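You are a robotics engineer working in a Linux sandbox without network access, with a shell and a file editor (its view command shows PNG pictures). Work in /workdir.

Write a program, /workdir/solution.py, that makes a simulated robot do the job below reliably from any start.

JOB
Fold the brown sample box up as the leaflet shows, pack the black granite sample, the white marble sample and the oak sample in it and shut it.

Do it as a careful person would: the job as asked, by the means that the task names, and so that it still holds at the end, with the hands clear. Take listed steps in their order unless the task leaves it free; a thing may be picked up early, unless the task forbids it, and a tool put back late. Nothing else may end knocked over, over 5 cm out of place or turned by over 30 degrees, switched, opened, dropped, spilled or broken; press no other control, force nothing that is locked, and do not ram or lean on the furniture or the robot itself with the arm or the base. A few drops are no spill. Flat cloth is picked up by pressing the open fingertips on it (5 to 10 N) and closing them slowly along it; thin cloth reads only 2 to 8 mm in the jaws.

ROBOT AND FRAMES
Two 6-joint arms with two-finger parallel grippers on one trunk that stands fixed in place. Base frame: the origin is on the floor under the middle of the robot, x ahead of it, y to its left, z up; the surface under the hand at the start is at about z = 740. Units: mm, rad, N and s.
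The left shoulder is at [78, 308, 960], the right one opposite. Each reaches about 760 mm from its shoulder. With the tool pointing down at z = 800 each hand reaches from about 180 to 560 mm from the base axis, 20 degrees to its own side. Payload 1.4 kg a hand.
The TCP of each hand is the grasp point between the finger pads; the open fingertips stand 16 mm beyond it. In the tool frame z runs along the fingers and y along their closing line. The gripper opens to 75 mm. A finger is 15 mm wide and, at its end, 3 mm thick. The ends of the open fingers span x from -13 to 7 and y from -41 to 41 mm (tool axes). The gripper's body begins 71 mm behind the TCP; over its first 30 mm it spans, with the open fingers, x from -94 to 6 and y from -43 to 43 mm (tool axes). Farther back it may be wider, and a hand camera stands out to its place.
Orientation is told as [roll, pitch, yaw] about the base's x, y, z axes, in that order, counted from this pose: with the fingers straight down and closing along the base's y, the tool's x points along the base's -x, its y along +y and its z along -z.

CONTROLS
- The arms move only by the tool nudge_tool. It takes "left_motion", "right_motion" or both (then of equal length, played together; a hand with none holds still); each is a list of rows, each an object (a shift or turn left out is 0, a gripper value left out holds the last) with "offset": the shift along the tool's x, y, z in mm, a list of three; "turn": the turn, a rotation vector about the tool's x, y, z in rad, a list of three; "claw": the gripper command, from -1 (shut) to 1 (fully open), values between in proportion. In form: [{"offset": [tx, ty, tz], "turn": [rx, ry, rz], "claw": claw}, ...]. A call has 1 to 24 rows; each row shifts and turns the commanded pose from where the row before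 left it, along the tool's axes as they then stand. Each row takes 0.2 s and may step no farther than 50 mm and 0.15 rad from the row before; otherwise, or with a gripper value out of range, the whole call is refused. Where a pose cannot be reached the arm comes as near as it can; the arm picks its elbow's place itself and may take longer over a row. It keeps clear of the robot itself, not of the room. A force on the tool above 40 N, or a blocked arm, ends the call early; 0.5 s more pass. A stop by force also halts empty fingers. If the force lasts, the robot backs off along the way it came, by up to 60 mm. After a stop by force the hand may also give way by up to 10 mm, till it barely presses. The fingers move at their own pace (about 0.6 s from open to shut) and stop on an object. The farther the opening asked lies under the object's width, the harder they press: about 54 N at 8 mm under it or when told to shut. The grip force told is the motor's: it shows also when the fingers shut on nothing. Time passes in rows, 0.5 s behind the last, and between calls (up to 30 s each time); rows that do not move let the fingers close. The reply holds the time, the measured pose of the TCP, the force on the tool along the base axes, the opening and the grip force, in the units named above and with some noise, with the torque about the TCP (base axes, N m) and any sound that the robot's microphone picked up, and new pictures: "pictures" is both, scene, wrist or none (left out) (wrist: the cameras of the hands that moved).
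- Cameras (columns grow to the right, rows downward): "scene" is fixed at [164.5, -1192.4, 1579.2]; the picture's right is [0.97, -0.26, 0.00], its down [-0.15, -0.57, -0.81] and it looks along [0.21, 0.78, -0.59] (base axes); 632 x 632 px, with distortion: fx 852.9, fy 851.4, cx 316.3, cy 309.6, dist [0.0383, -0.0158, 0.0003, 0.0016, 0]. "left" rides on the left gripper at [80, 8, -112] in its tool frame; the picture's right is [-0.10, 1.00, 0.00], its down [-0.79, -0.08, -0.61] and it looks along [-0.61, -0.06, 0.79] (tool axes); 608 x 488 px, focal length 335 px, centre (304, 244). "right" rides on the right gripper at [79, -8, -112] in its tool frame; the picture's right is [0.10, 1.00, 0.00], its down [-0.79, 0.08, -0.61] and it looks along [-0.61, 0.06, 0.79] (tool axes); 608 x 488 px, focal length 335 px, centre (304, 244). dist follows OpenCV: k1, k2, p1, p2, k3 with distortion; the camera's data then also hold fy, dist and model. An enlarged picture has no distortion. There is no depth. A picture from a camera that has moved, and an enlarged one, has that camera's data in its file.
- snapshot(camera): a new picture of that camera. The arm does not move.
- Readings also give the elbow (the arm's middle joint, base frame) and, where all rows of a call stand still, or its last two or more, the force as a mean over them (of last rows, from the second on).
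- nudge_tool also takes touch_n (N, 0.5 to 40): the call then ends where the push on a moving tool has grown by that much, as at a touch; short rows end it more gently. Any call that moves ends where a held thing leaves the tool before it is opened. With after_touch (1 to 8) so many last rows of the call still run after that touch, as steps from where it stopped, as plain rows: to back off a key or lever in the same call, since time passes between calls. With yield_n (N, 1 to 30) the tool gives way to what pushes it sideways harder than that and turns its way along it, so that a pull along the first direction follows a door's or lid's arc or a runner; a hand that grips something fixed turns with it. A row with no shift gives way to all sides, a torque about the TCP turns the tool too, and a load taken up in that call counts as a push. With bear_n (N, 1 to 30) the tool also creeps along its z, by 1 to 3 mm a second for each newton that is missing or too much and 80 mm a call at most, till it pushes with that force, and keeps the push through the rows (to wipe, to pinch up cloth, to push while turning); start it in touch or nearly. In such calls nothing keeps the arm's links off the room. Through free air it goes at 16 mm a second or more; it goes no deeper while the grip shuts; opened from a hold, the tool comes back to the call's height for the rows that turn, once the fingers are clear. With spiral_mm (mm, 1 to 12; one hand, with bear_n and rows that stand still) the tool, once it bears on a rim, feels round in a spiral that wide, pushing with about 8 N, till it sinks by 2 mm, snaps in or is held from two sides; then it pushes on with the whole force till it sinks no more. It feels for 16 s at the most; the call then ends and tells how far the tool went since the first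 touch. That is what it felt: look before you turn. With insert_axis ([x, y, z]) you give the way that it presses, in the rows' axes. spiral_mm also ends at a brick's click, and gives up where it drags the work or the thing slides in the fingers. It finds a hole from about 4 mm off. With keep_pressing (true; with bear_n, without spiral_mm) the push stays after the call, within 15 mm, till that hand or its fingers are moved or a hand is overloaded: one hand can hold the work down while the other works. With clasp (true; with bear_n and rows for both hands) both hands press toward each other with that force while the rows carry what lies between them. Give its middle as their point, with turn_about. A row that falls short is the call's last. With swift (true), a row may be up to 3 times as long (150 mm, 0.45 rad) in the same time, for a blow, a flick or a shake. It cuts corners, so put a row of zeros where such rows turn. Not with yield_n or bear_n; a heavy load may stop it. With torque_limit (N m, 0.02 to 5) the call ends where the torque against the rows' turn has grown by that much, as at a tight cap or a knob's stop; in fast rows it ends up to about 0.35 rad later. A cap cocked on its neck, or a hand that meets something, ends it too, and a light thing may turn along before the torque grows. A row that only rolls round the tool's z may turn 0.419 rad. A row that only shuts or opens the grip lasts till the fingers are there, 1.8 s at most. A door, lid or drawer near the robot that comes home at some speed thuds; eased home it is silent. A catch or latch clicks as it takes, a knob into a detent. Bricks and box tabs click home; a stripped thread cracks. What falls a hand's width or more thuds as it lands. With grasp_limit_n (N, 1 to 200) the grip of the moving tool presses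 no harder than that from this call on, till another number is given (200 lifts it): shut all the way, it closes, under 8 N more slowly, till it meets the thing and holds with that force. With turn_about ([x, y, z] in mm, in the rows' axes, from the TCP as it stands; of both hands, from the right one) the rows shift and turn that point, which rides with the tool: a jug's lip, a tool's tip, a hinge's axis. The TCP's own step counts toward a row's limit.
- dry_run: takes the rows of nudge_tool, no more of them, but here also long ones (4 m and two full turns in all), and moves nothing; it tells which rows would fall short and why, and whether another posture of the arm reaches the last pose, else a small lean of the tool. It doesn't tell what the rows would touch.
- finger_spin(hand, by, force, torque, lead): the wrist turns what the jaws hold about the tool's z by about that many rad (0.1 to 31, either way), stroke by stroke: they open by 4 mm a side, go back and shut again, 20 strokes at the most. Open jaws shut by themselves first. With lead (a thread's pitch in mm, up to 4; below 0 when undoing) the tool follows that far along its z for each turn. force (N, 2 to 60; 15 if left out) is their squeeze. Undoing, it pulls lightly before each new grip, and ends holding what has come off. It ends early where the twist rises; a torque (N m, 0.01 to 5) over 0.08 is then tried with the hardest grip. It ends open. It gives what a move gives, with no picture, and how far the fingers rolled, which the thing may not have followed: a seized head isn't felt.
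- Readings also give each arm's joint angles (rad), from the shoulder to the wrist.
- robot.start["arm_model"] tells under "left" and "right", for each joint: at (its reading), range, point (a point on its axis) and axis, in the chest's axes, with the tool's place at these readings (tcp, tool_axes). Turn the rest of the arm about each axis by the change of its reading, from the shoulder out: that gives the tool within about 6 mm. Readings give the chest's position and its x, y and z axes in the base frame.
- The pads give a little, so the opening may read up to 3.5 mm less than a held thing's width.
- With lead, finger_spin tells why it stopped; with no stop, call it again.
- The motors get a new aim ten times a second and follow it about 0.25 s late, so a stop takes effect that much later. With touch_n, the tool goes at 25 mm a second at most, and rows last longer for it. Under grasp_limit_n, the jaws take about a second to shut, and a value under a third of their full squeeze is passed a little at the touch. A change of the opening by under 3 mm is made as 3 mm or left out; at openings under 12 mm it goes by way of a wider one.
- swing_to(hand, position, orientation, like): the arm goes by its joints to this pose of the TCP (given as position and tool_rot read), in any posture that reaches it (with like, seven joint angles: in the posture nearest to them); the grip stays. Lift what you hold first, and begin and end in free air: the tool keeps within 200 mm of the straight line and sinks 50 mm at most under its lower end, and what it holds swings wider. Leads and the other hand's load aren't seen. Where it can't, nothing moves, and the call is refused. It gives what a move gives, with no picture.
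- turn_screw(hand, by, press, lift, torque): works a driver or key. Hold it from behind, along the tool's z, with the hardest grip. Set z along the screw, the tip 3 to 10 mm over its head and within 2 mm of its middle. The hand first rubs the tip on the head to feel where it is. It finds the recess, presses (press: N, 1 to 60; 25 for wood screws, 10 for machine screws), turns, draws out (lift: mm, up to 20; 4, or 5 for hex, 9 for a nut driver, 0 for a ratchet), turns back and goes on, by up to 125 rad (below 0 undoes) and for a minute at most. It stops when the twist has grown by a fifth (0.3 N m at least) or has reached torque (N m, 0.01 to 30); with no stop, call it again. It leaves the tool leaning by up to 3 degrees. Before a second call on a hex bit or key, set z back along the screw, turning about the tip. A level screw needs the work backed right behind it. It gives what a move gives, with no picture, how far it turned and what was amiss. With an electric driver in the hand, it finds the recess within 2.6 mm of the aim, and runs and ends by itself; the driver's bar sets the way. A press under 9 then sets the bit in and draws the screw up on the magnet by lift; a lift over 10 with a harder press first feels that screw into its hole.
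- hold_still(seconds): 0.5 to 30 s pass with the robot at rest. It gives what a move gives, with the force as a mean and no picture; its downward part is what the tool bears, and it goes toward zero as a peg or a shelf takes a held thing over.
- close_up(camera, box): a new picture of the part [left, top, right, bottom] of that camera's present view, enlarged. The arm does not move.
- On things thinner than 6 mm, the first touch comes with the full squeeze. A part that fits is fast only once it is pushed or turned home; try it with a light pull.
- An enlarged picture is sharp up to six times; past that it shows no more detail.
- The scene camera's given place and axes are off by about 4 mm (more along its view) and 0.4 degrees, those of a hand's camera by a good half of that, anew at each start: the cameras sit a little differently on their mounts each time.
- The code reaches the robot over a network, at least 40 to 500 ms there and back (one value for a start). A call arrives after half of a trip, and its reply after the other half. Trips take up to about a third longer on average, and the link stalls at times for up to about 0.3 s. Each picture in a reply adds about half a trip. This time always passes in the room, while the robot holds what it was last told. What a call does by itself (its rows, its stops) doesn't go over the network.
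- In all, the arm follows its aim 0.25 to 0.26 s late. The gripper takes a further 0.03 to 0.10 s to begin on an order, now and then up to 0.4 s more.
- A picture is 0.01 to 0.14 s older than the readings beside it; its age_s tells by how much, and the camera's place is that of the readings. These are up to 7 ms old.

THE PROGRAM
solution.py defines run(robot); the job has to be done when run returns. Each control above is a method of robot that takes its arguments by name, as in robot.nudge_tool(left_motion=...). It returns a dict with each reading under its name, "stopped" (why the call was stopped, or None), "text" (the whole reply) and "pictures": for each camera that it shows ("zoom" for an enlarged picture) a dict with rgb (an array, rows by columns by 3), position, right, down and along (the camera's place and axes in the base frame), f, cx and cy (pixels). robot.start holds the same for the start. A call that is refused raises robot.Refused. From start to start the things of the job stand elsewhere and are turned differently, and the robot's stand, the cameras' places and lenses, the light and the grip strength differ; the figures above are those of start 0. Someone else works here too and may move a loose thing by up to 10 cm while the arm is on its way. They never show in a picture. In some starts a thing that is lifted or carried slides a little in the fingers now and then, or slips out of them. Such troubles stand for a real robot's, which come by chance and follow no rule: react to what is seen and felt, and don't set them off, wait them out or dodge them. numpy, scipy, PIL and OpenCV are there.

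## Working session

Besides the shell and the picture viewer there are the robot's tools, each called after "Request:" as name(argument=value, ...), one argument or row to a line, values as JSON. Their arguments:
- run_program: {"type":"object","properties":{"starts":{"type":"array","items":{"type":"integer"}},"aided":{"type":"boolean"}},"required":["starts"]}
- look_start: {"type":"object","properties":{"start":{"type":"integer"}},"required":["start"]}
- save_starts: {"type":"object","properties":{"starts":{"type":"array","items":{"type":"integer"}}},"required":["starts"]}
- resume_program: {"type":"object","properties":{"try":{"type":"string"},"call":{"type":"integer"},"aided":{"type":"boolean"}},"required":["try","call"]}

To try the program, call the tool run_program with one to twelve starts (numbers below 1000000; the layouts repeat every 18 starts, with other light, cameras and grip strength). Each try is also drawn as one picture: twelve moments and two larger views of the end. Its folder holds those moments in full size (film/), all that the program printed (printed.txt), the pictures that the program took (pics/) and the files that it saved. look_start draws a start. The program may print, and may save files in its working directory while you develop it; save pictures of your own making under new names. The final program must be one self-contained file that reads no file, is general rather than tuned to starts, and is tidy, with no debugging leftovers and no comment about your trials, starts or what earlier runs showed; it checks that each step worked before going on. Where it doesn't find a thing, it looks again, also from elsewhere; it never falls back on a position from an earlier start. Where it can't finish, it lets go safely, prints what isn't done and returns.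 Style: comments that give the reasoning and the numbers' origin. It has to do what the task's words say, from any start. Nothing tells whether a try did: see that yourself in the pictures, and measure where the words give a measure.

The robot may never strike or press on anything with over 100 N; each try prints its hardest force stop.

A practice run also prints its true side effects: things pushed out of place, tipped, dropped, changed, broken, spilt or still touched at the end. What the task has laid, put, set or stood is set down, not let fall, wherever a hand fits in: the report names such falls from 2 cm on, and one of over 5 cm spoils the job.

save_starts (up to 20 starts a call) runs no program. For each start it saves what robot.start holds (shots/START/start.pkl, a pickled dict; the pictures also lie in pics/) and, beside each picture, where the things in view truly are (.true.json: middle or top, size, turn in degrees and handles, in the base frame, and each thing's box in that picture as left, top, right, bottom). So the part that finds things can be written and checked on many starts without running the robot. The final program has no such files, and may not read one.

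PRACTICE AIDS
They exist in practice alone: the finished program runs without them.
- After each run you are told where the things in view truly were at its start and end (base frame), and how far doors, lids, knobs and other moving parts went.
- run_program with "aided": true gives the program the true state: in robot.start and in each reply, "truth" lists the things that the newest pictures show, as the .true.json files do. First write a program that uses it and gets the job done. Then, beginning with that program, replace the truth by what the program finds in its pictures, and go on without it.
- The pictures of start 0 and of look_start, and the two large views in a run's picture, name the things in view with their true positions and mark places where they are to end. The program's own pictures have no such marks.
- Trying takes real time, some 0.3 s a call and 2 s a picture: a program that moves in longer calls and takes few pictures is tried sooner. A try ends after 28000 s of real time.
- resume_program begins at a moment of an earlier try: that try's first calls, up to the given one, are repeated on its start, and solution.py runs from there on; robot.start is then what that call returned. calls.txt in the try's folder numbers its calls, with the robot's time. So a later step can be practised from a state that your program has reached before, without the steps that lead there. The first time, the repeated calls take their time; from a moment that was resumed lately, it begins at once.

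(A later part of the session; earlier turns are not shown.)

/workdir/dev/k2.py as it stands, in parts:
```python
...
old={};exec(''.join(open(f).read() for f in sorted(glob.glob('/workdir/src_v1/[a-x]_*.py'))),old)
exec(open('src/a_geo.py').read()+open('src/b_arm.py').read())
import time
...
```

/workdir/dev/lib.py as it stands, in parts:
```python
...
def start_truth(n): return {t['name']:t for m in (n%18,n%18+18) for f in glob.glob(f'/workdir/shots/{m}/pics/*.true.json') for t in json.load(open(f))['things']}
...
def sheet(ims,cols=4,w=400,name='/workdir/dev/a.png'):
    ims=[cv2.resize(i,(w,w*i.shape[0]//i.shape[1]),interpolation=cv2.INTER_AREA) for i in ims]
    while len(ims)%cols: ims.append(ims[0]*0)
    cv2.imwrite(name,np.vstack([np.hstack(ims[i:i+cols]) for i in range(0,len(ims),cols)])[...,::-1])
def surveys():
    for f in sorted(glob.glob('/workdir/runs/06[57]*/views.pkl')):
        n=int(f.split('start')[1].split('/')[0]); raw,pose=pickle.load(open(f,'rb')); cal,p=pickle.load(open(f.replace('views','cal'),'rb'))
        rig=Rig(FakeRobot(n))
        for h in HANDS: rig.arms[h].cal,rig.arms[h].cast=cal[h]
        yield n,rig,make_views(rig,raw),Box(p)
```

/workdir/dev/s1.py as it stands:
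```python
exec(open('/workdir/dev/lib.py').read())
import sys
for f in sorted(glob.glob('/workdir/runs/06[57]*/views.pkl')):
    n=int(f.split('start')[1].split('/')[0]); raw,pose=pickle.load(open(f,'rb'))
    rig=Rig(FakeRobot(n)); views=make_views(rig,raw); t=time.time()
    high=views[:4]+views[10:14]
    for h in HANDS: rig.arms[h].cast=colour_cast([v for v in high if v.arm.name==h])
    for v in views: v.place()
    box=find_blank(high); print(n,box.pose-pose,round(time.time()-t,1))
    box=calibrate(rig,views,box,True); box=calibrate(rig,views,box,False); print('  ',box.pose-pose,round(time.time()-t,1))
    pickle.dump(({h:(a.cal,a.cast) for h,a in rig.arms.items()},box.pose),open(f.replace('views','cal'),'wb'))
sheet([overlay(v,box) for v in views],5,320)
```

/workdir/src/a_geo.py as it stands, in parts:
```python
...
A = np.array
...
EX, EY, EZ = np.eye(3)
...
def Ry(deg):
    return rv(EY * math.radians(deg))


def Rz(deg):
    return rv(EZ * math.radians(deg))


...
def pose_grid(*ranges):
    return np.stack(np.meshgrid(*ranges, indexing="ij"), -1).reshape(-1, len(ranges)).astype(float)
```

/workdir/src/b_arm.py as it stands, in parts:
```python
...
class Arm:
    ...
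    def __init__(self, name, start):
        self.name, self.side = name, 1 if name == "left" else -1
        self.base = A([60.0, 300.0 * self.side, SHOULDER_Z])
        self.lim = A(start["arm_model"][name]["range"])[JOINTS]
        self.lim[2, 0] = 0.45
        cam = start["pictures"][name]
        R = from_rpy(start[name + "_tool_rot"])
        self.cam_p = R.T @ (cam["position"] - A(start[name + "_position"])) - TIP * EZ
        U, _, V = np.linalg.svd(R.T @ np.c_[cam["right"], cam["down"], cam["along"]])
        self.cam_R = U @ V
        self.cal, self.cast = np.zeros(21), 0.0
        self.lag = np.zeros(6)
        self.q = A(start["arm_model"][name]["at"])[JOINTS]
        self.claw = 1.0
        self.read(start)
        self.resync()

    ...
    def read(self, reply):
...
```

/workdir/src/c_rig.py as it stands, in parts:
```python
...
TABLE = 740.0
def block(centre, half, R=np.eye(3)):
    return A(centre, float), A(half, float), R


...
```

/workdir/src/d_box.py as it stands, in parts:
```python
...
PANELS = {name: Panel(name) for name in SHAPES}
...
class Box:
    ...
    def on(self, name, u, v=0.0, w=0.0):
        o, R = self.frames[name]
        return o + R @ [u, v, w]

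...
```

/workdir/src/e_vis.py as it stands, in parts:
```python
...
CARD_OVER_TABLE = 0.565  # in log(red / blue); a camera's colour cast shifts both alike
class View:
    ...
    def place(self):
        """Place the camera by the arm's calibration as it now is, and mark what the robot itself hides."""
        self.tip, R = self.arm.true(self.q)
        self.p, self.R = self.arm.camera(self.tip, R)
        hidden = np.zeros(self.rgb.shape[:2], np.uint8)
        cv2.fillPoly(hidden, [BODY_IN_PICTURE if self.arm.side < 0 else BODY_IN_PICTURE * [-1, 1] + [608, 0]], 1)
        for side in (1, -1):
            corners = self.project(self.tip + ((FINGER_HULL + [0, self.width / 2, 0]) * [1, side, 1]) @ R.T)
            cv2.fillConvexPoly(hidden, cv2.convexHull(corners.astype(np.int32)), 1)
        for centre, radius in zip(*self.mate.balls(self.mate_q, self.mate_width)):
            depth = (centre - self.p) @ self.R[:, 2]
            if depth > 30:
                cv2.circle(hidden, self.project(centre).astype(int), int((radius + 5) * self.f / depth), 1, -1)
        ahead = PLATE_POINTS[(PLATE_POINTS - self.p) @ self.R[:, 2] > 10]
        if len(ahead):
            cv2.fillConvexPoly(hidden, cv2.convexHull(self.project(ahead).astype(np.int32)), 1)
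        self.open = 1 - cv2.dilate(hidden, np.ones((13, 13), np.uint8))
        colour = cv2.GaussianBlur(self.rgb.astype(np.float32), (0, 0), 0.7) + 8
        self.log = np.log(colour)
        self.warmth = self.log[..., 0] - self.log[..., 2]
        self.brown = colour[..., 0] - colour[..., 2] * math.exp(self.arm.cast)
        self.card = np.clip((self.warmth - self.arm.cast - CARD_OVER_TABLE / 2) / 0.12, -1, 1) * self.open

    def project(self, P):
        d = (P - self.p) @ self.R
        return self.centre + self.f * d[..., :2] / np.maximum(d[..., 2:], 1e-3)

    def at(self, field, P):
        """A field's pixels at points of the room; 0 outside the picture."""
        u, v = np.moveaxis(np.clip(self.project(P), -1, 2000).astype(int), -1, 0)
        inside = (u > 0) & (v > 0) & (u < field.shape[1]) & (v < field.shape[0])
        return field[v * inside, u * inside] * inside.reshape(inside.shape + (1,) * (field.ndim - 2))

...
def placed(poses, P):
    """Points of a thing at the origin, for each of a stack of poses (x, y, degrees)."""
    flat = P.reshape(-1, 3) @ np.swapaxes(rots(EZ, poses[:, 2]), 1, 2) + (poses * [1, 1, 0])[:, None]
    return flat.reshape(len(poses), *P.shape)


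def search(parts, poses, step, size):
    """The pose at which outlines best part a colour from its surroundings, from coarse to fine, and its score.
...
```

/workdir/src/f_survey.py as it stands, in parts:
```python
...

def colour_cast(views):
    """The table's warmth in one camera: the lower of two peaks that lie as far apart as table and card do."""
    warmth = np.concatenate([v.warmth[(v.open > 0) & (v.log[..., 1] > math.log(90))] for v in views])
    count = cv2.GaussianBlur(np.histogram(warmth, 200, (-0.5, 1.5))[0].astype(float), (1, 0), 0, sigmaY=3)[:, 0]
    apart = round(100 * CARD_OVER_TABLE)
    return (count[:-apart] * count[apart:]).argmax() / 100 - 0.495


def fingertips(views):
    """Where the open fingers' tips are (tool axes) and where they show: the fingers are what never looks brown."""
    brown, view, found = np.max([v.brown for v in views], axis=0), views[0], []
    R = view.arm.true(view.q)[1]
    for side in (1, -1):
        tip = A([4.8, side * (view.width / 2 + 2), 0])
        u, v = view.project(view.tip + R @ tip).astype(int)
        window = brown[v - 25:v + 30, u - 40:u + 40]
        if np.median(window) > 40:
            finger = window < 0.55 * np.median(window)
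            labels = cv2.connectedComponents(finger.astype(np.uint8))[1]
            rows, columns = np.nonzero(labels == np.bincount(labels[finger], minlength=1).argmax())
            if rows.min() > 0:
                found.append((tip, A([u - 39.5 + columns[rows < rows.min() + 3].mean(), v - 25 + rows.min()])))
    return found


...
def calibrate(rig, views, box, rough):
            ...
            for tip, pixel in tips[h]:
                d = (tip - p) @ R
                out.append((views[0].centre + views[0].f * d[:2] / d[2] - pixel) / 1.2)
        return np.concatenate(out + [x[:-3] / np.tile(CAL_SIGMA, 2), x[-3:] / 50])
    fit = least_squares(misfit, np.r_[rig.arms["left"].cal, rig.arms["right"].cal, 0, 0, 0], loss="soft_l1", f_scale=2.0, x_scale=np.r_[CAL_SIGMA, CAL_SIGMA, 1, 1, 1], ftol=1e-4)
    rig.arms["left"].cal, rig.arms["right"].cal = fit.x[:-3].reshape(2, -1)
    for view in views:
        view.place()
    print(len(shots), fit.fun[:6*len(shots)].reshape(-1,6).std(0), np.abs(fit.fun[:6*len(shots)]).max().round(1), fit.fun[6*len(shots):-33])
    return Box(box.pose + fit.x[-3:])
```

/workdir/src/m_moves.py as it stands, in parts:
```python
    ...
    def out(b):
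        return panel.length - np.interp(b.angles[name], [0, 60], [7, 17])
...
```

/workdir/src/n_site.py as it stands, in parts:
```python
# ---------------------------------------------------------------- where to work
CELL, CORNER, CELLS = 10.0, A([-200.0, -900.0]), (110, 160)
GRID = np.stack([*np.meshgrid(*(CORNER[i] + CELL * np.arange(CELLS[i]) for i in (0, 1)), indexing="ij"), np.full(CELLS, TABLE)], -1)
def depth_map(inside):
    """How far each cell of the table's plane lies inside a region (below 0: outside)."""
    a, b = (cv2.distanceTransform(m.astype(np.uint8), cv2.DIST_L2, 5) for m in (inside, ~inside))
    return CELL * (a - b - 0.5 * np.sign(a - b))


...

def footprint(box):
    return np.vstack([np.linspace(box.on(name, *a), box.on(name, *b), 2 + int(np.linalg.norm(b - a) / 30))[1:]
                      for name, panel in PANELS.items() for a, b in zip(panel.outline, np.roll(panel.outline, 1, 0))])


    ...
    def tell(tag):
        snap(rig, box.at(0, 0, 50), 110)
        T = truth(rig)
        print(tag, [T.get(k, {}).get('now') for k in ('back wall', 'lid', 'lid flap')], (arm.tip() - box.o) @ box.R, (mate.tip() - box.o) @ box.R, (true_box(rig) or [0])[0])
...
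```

View /workdir/dev/a.png

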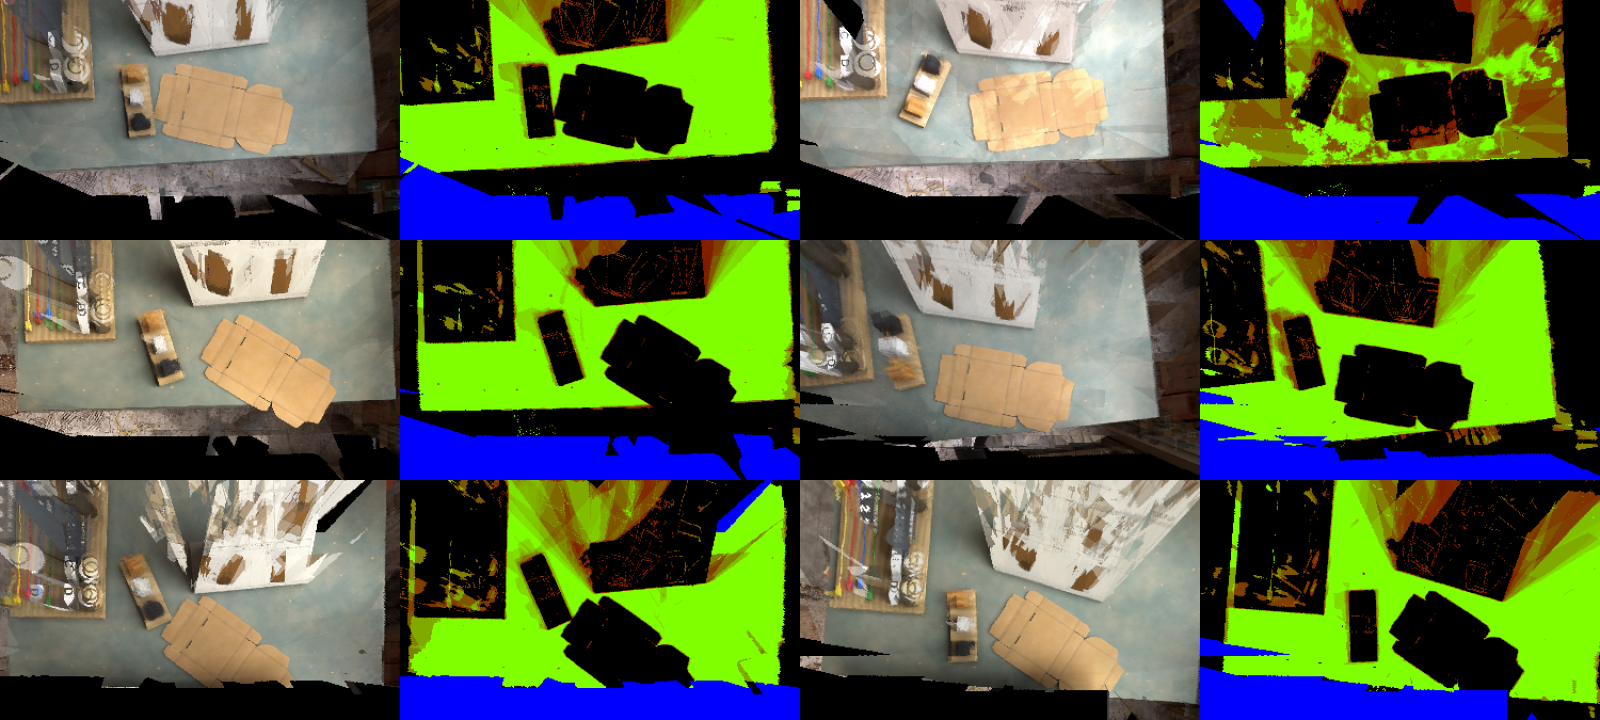

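```bash
cd /workdir && python3 - <<'E'
import re
p='src/e_vis.py'; s=open(p).read()
s=s.replace('''        self.log = np.log(colour)
        self.warmth = self.log[..., 0] - self.log[..., 2]
        self.brown = colour[..., 0] - colour[..., 2] * math.exp(self.arm.cast)
        self.card = np.clip((self.warmth - self.arm.cast - CARD_OVER_TABLE / 2) / 0.12, -1, 1) * self.open
''','''        red, green, blue = np.moveaxis(colour, -1, 0)
        # In strong light the red channel is full before the others; card and table both have green^2 = 1.12 red blue.
        red = np.where(red > 256, np.maximum(red, green * green / blue / 1.12), red)
        self.light = green
        self.warmth = np.log(red / blue) - self.arm.cast[0]
        self.green = cv2.GaussianBlur(np.log(green * green / red / blue), (0, 0), 2) - self.arm.cast[1]
        self.brown = red - blue * math.exp(self.arm.cast[0])
        self.card = np.clip((self.warmth - CARD_OVER_TABLE / 2) / 0.12, -1, 1) * self.open
        self.table = (np.abs(self.warmth) < 0.25) & (self.green > -0.045) & (self.open > 0)
''')
open(p,'w').write(s)
p='src/b_arm.py'; s=open(p).read()
s=s.replace("np.zeros(21), 0.0","np.zeros(21), np.zeros(2)")
open(p,'w').write(s)
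p='src/f_survey.py'; s=open(p).read()
a=s.index('def colour_cast'); b=s.index('def fingertips')
s=s[:a]+'''def colour_cast(views):
    """The table's warmth and green in one camera: it makes the lower of two peaks as far apart as table and card."""
    warmth, green = np.hstack([A([v.warmth, v.green])[:, (v.open > 0) & (v.light > 90)] for v in views])
    count = cv2.GaussianBlur(np.histogram(warmth, 200, (-0.5, 1.5))[0].astype(float), (1, 0), 0, sigmaY=3)[:, 0]
    apart = round(100 * CARD_OVER_TABLE)
    table = (count[:-apart] * count[apart:]).argmax() / 100 - 0.495
    return A([table, np.percentile(green[np.abs(warmth - table) < 0.15], 70)])


'''+s[b:]
s=s.replace("fit.fun[6*len(shots):-33]","fit.fun[6*len(shots):-45]")
open(p,'w').write(s)
E
python3 dev/s1.py | grep -v int64 | awk 'NR%4==3'; cat > dev/s4.py <<'E'
exec(open('/workdir/dev/lib.py').read())
ims=[]
for n,rig,views,box in surveys():
    T=start_truth(n); out=[]
    for k in ('black granite sample','white marble sample','oak sample','sample board'):
        c=T[k]['centre'] if k in T else T['white marble sample']['centre']
        P=placed(A([[*c[:2],T.get(k,T['oak sample'])['yaw']]]),pose_grid(range(-20,21,4),range(-16,17,4),[772]) if 'board' not in k else pose_grid((-42,42),range(-100,101,4),[752]))[0]
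        vs=[v for v in views if v.at(v.open,P).mean()>.8]
        if not vs: out.append(None); continue
        v=min(vs,key=lambda v:np.linalg.norm(v.p[:2]-c[:2]))
        out.append(np.round([*np.percentile(v.at(v.warmth,P),[15,85]),*np.percentile(v.at(v.light,P)/np.median(v.light[v.table]),[15,85]),np.median(v.at(v.green,P))],2).tolist())
        if 'oak' in k:
            u,w=v.project(A(c)).astype(int); ims.append(np.pad(v.rgb,((80,80),(80,80),(0,0)))[w:w+160,u:u+160])
    print(n,*out)
sheet(ims,6,260)
E
python3 dev/s4.py
```

```text
20 [0.6 0.7 1.  0.7 1.  0.6] 2.2 [ 0.7  0.   0.  -0.6  0.4 -0.1  0.7  0.1]
20 [0.7 0.8 0.6 0.5 1.  0.7] 2.9 [ 0.3  1.2  0.1  0.4  0.  -0.3 -0.3 -0. ]
19 [0.8 0.7 0.7 0.6 0.8 0.6] 2.0 [-0.6  0.4  0.4  0.7  0.3  0.1  0.5  0.1]
19 [0.7 1.  0.8 0.7 0.9 0.7] 3.1 [-0.7 -0.1 -0.   0.3 -0.5 -0.4  0.5 -0.2]
18 [0.7 0.6 0.7 0.5 0.6 0.7] 1.7 [ 0.1  0.1  0.  -0.1  0.4 -0.3  0.2  0.7]
18 [0.8 0.9 0.6 0.8 0.6 0.7] 1.9 [-0.5  0.   0.9  0.   0.   0.2  0.8  0.5]
32 [-0.04, 0.0, 0.0, 0.39, -0.15] [0.05, 0.06, 1.26, 1.55, -0.1] [0.85, 0.93, 0.78, 1.02, 0.13] [0.18, 0.56, 0.49, 1.37, 0.0]
35 [-0.05, 0.01, 0.4, 0.48, -0.13] [0.05, 0.06, 1.34, 1.35, -0.08] [0.91, 1.04, 0.92, 1.11, 0.05] [0.43, 0.55, 0.45, 1.23, 0.02]
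18 [-0.07, -0.01, 0.36, 0.44, -0.14] [-0.08, 0.01, 1.43, 1.56, -0.12] [0.85, 0.94, 0.86, 1.08, 0.15] [0.02, 0.56, 0.43, 1.34, 0.0]
21 [-0.05, -0.0, 0.37, 0.44, -0.15] [0.03, 0.04, 1.47, 1.82, -0.1] [0.85, 0.9, 0.92, 1.16, 0.13] [0.44, 0.53, 0.51, 1.31, 0.02]
23 [-0.03, 0.29, 0.44, 0.57, -0.16] [0.02, 0.3, 1.37, 1.99, -0.11] [0.13, 0.9, 0.84, 1.15, 0.08] [-0.0, 0.57, 0.42, 1.15, -0.0]
26 [-0.02, 0.02, 0.34, 0.41, -0.16] [0.01, 0.03, 1.57, 1.84, -0.11] [0.84, 0.9, 0.9, 1.12, 0.14] [0.42, 0.59, 0.42, 1.37, 0.02]
```

View /workdir/dev/a.png

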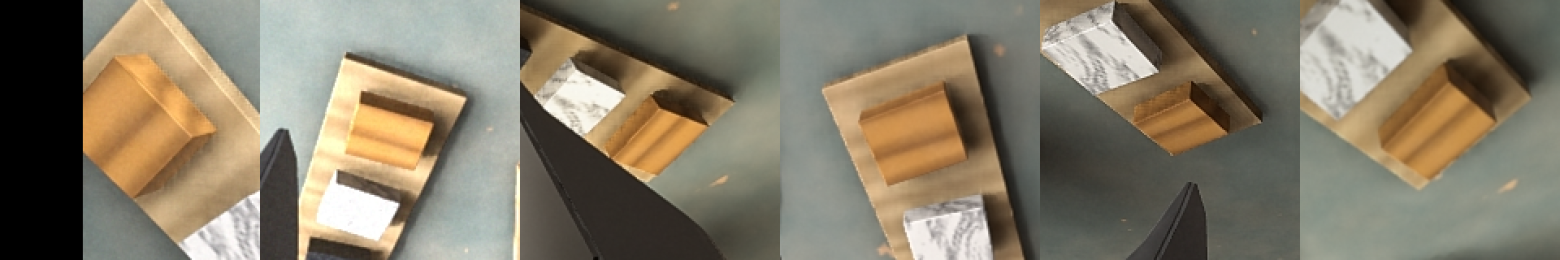

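```bash
cd /workdir && python3 - <<'E'
p='src/n_site.py'; s=open(p).read()
a=s.index('CELL, CORNER'); b=s.index('def footprint')
g=s[a:b]; s=s[:a]+s[b:]
open(p,'w').write(s)
open('src/g_room.py','w').write('''

# ---------------------------------------------------------------- the table and what stands on it
'''+g+'''def rectangle(half_x, half_y, step):
    """Points round a rectangle about the origin, and their outward normals."""
    P, N = [], []
    for axis, (along, across) in enumerate(((half_x, half_y), (half_y, half_x))):
        for side in (1, -1):
            normal = side * np.eye(3)[1 - axis]
            for t in np.linspace(-0.8, 0.8, round(2 * along / step)):
                P.append(t * along * np.eye(3)[axis] + across * normal)
                N.append(normal)
    return A(P), A(N)


def colour_field(view, kind):
    """+1 where a picture has the colour of a kind of thing, -1 where it hasn't, 0 where it can't tell."""
    if kind == "oak":
        return np.clip((view.warmth - 0.73) / 0.08, -1, 1) * view.open
    grey = (np.abs(view.warmth) < 0.25) & ~view.table
    dark = view.light < 0.6 * np.percentile(view.light[view.open > 0], 70)
    return np.where(grey, 2.0 * dark - 1 if kind == "black" else ~dark, -1) * view.open


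def find_leaflet(views):
    """Blocks for the leaflet: a white board, 420 mm wide, that leans back from its foot to a height of 265 mm."""
    P, N = rectangle(80, 210, 10)
    lean = Ry(-LEAFLET_LEAN)
    P, N = (P[N[:, 0] < 1] + 80 * EX) @ lean.T + TABLE * EZ, N[N[:, 0] < 1] @ lean.T
    pose, score = search([(view, colour_field(view, "white"), P, N) for view in views],
                         pose_grid(range(300, 900, 30), range(-600, 601, 30), range(-60, 61, 10)), 28, 200)
    print('leaflet', pose, round(score))
    foot, R = A([*pose[:2], TABLE]), Rz(pose[2])
    return [block(foot + R @ lean @ [150, 0, -50], [150, 210, 50], R @ lean)] if score > len(P) else []


LEAFLET_LEAN = 60
SAMPLES = ("black", "white", "oak")
SAMPLE_HALF, SAMPLE_THICK, BOARD = (30, 25), 20, 12


def find_sample(views, kind, places, foot=TABLE + BOARD):
    """Pose of a sample near one of the places (x, y; 14 mm apart), or None."""
    P, N = rectangle(*SAMPLE_HALF, 6)
    P, N = np.vstack([P + foot * EZ, P + (foot + SAMPLE_THICK) * EZ]), np.vstack([N, N])
    poses = np.vstack([np.c_[places, np.full(len(places), turn)] for turn in range(0, 180, 30)])
    pose, score = search([(view, colour_field(view, kind), P, N) for view in views], poses, 11, 45)
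    in_sight = sum(int(view.at(view.open, placed(pose[None], P)).sum()) for view in views)
    print(kind, pose, in_sight, round(score / max(in_sight, 1), 2), end=' ')
    return pose if in_sight > 0.6 * len(P) and score > 0.9 * in_sight else None


def around(centre, radius):
    places = pose_grid(*[np.arange(-radius, radius + 1, 14)] * 2)
    return centre[:2] + places[np.linalg.norm(places, axis=1) <= radius]


def map_table(rig, views, box):
    """Where the table is firm (within its edges) and where it is clear of other things."""
    seen, bare = (sum(view.at(field(view), GRID).astype(int) for view in views) for field in (lambda v: v.open, lambda v: v.table))
    bare = (bare > 0.3 * seen).astype(np.uint8)
    blank = np.zeros_like(bare)
    for name, panel in PANELS.items():
        corners = A([box.on(name, *corner)[1::-1] for corner in panel.outline])
        cv2.fillPoly(blank, [np.round((corners - CORNER[::-1]) / CELL).astype(np.int32)], 1)
    cell = np.ones((3, 3), np.uint8)
    labels = cv2.connectedComponents(cv2.morphologyEx(cv2.morphologyEx(cv2.morphologyEx(bare, cv2.MORPH_OPEN, cell[1:, 1:]) * bare | blank, cv2.MORPH_CLOSE, cell), cv2.MORPH_OPEN, cell))[1]
    bare = labels == np.bincount(labels[blank > 0]).argmax()
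    firm = np.zeros_like(blank)
    cv2.fillConvexPoly(firm, cv2.convexHull(np.argwhere(bare & (cv2.dilate(blank, cell) == 0))[:, ::-1].astype(np.int32)), 1)
    rig.firm = depth_map(firm > 0)
    rig.clear = depth_map(cv2.morphologyEx(firm * ~bare * (GRID[..., 0] > 180), cv2.MORPH_OPEN, np.ones((5, 5), np.uint8)) == 0)
''')
E
cat > dev/s4.py <<'E'
exec(open('/workdir/dev/lib.py').read())
ims=[]
for n,rig,views,box in surveys():
    T=start_truth(n); t=time.time()
    for LEAFLET_LEAN in (55,65,60): rig.blocks=find_leaflet(views)
    map_table(rig,views,box); print(n,round(time.time()-t,1))
    high=views[:4]+views[10:14]
    oak=find_sample(high,'oak',GRID[rig.clear<0][::2,:2])
    for k in ('black','white'): find_sample(high,k,around(oak,250))
    print('\n   ',[(T[k]['centre'][:2],T[k]['yaw']%180) for k in ('oak sample','black granite sample','white marble sample')],round(time.time()-t,1))
    im=np.dstack([(rig.firm>0)*255,(rig.clear>0)*255,0*rig.firm]).astype(np.uint8)
    for c,hf,R in rig.blocks: im[...,2]=(np.abs((GRID+10*EZ-c)@R)<hf).all(-1)*255
    ims.append(cv2.resize(im[::-1,::-1],None,fx=3,fy=3,interpolation=0))
sheet(ims,3,480)
E
python3 dev/s4.py
```

```text
leaflet [714.5 -97.    6. ] 1015
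leaflet [714.5 -95.5   7. ] 1097
leaflet [713. -97.   7.] 1067
32 2.2
oak [601.8 194.5  97. ] 407 0.65 Traceback (most recent call last):
  File "/workdir/dev/s4.py", line 9, in <module>
    for k in ('black','white'): find_sample(high,k,around(oak,250))
                                                   ~~~~~~^^^^^^^^^
  File "<string>", line 947, in around
TypeError: 'NoneType' object is not subscriptable
```

View /workdir/dev/a.png

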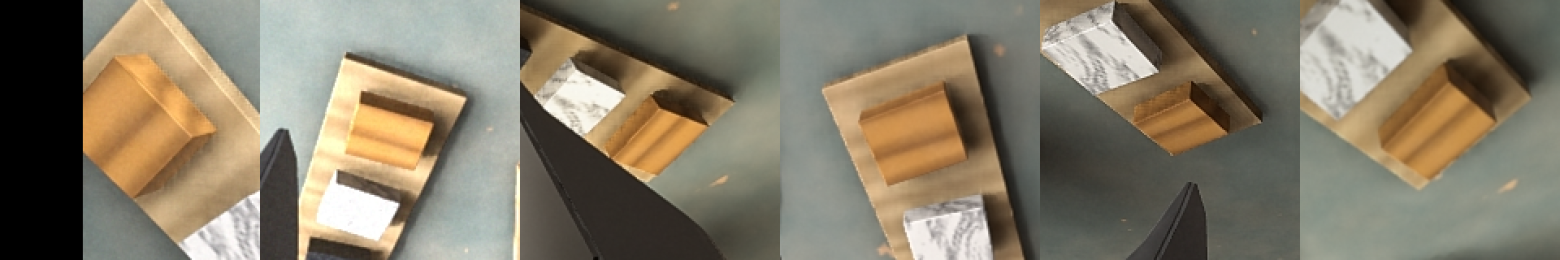

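```bash
cd /workdir && python3 - <<'E'
p='src/g_room.py'; s=open(p).read()
a=s.index('    P, N = rectangle(*SAMPLE_HALF'); b=s.index('def around')
s=s[:a]+'''    P, N = rectangle(*SAMPLE_HALF, 6)
    low, top = P + foot * EZ, P + (foot + SAMPLE_THICK) * EZ
    fields = [(view, colour_field(view, kind)) for view in views]
    pose = search([(*pair, np.vstack([low, top]), np.vstack([N, N])) for pair in fields],
                  np.vstack([np.c_[places, np.full(len(places), turn)] for turn in range(0, 180, 30)]), 11, 45)[0]
    rings = placed(pose[None], A([top - 6 * N, (low + top) / 2 + 16 * N]))[0]
    in_sight = sum(view.at(view.open, rings).mean(1) for view in views)
    inside, outside = sum(view.at(field, rings).mean(1) for view, field in fields) / (in_sight + 1e-6)
    print(kind, pose, A([in_sight[0], inside, outside]), end=' ')
    return pose if in_sight[0] > 0.6 and inside > 0.4 and outside < -0.3 else None


'''+s[b:]
open(p,'w').write(s)
E
sed -i 's/(55,65,60)/(60,65,70)/' dev/s4.py; python3 dev/s4.py
```

```text
leaflet [713. -97.   7.] 1067
leaflet [714.5 -95.5   7. ] 1097
leaflet [714.5 -93.5   7. ] 1007
32 2.0
oak [601.8 194.5  97. ] [ 5.8  0.5 -1. ] black [430.2 174.   97. ] [ 4.4  1.  -1. ] white [517.  182.5  93.5] [ 4.2  1.  -1. ] 
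    [([601.0, 198.0], 99.0), ([432.0, 176.0], 100.0), ([516.0, 187.0], 93.0)] 3.2
leaflet [ 681. -104.   -5.] 1229
leaflet [ 681. -106.   -5.] 1255
leaflet [ 681. -106.   -5.] 1165
35 1.8
oak [480.  264.5  67. ] [ 4.4  0.9 -1. ] black [633.2 199.2  70.5] [ 5.6  0.9 -0.9] white [554.8 232.8  63.5] [ 4.6  1.  -0.9] 
    [([477.0, 267.0], 69.0), ([634.0, 201.0], 70.0), ([555.0, 234.0], 63.0)] 2.7
leaflet [ 665.5 -236.5    5. ] 1136
leaflet [ 669.  -236.5    5. ] 1240
leaflet [ 669.  -234.5    5. ] 1126
18 1.8
oak [571.8 127.2 109.5] [ 4.8  0.8 -1. ] black [408.5  73.2 109.5] [ 5.2  1.  -1. ] white [489.8  98.5 100.5] [ 5.1  1.  -1. ] 
    [([564.0, 126.0], 110.0), ([403.0, 73.0], 111.0), ([484.0, 100.0], 104.0)] 2.8
leaflet [594.5  33.5  -7. ] 1059
leaflet [596.5  33.5  -7. ] 1078
leaflet [596.5  33.5  -8. ] 1017
21 1.8
oak [654.5 132.8  63.5] [ 5.1  0.7 -0.6] black [555.8 328.  100.5] [ 2.5  0.9 -1. ] white [474.5 308.2 100.5] [ 3.3  1.  -0.8] 
    [([388.0, 287.0], 105.0), ([553.0, 326.0], 106.0), ([470.0, 307.0], 99.0)] 2.8
leaflet [ 492.5 -233.     6. ] 1036
leaflet [ 492.5 -233.     5. ] 1007
leaflet [ 494. -233.    5.] 885
23 1.7
oak [554.5 187.2 113. ] [ 4.9  0.8 -1. ] black [399.8 122.  120. ] [ 5.3  0.8 -1. ] white [478.2 152.8 109.5] [ 4.6  1.  -1. ] 
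    [([569.0, 175.0], 114.0), ([411.0, 111.0], 115.0), ([490.0, 143.0], 108.0)] 2.9
leaflet [ 501. -231.  -17.] 985
leaflet [ 504.5 -227.5  -17. ] 1035
leaflet [ 504.5 -227.5  -17. ] 985
26 1.7
oak [435.5  91.8  93.5] [ 5.2  1.  -1. ] black [266.8  85.5  93.5] [ 3.6  1.  -1. ] white [350.8  88.2  90. ] [ 5.  1. -1.] 
    [([437.0, 88.0], 93.0), ([267.0, 84.0], 94.0), ([352.0, 86.0], 87.0)] 2.8
```

View /workdir/dev/a.png

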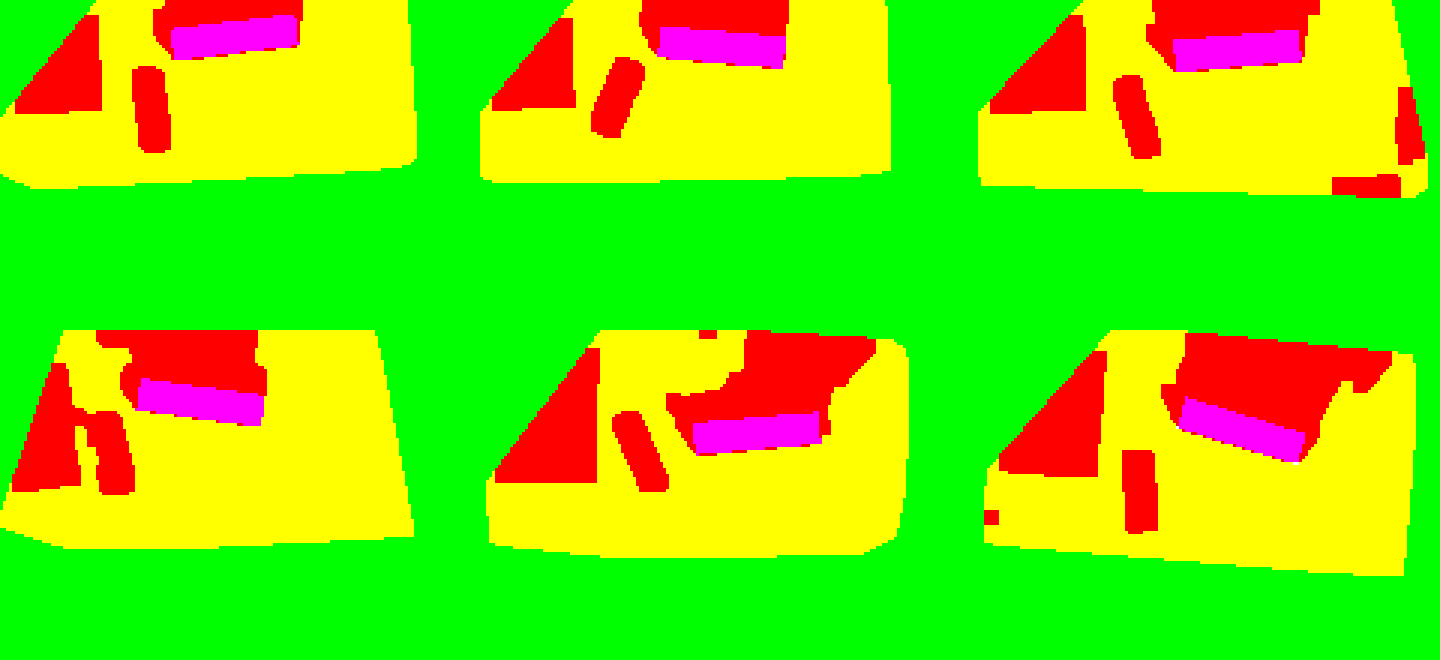

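```bash
cd /workdir && wc -l src/*.py && cat mk.sh
```

```text
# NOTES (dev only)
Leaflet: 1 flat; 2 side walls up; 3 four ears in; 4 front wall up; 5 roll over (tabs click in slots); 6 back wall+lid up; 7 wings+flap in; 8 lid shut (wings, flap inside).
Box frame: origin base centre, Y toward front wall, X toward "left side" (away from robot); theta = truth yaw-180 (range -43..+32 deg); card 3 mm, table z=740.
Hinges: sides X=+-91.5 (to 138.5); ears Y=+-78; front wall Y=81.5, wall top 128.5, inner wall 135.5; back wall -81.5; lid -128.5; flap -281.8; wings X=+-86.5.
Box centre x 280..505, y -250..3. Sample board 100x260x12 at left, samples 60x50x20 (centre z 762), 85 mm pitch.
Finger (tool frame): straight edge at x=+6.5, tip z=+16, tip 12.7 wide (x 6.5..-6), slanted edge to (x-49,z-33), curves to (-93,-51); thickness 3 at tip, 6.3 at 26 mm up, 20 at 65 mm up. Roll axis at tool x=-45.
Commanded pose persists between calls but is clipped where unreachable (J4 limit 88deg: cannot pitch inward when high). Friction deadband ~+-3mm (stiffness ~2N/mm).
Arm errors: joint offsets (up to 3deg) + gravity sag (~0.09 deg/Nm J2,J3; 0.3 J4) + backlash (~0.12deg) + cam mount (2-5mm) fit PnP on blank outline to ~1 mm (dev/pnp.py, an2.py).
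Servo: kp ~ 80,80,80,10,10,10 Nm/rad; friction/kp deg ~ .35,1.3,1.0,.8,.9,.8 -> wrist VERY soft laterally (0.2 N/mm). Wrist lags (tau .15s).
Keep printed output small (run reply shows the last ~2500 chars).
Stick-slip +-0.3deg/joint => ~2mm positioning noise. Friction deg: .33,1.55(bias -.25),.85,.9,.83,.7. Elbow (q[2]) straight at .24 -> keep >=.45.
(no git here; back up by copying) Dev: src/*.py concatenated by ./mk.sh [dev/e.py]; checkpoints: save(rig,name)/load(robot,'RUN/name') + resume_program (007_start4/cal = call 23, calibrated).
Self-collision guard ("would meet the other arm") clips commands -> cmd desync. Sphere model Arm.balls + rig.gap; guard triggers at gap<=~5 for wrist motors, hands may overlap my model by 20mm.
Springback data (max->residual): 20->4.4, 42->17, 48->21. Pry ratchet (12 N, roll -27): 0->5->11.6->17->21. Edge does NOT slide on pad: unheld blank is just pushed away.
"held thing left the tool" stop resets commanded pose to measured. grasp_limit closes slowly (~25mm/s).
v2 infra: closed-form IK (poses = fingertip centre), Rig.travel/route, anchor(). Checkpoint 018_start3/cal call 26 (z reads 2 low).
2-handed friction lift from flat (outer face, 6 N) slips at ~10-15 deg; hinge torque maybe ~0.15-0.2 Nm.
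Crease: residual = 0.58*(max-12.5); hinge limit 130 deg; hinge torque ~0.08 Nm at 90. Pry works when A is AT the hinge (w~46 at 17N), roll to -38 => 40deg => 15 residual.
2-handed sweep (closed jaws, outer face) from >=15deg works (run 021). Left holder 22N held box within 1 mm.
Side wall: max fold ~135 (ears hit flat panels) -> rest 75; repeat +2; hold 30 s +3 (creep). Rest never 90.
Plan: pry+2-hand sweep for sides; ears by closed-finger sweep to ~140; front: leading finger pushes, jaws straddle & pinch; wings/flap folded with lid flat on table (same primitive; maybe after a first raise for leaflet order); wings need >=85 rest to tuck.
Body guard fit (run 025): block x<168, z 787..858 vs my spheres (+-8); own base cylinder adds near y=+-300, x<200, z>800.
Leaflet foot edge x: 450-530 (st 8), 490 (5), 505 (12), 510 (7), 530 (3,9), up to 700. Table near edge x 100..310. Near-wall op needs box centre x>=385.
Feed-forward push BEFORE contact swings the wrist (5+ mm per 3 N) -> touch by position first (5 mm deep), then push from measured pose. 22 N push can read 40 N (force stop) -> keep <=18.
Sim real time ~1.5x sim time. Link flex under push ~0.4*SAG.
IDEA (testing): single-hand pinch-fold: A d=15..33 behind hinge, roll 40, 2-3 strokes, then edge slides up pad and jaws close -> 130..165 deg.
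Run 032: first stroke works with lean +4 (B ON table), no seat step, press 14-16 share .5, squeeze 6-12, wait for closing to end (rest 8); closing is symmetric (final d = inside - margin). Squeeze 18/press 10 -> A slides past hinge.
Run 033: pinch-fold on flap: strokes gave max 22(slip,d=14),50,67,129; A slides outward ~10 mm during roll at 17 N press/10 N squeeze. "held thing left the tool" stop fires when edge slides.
Run 034: SINGLE-HAND stroke() WORKS: flap 2 strokes -> 141 (rest 78); side 3 strokes -> 135 (rest 72). Edge slides on pad when rel angle >~34 (mu~0.6). First stroke needs tilt<=10..15 (far edge x<=500). ckpt 034_start16/farside call 101.
Run 035: flap reaches >=160 (d=36 too big: B slips past edge -> use d<=30). Ear sweep works (138-153 -> rest 75-84) but lowers side rest by ~8 and can jam if side is pushed past 90 (push far out/low). A stop seems to reset BOTH hands' commands.
   78 src/a_geo.py
  172 src/b_arm.py
  181 src/c_rig.py
   76 src/d_box.py
  223 src/e_vis.py
  148 src/f_survey.py
   89 src/g_room.py
  316 src/m_moves.py
  208 src/n_site.py
   79 src/x_dev.py
 1570 total
#!/bin/bash
cd /workdir; cat src/[a-w]_*.py src/x_dev.py ${1:-dev/e.py} > solution.py; python3 -c "import ast;ast.parse(open('solution.py').read())"
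```

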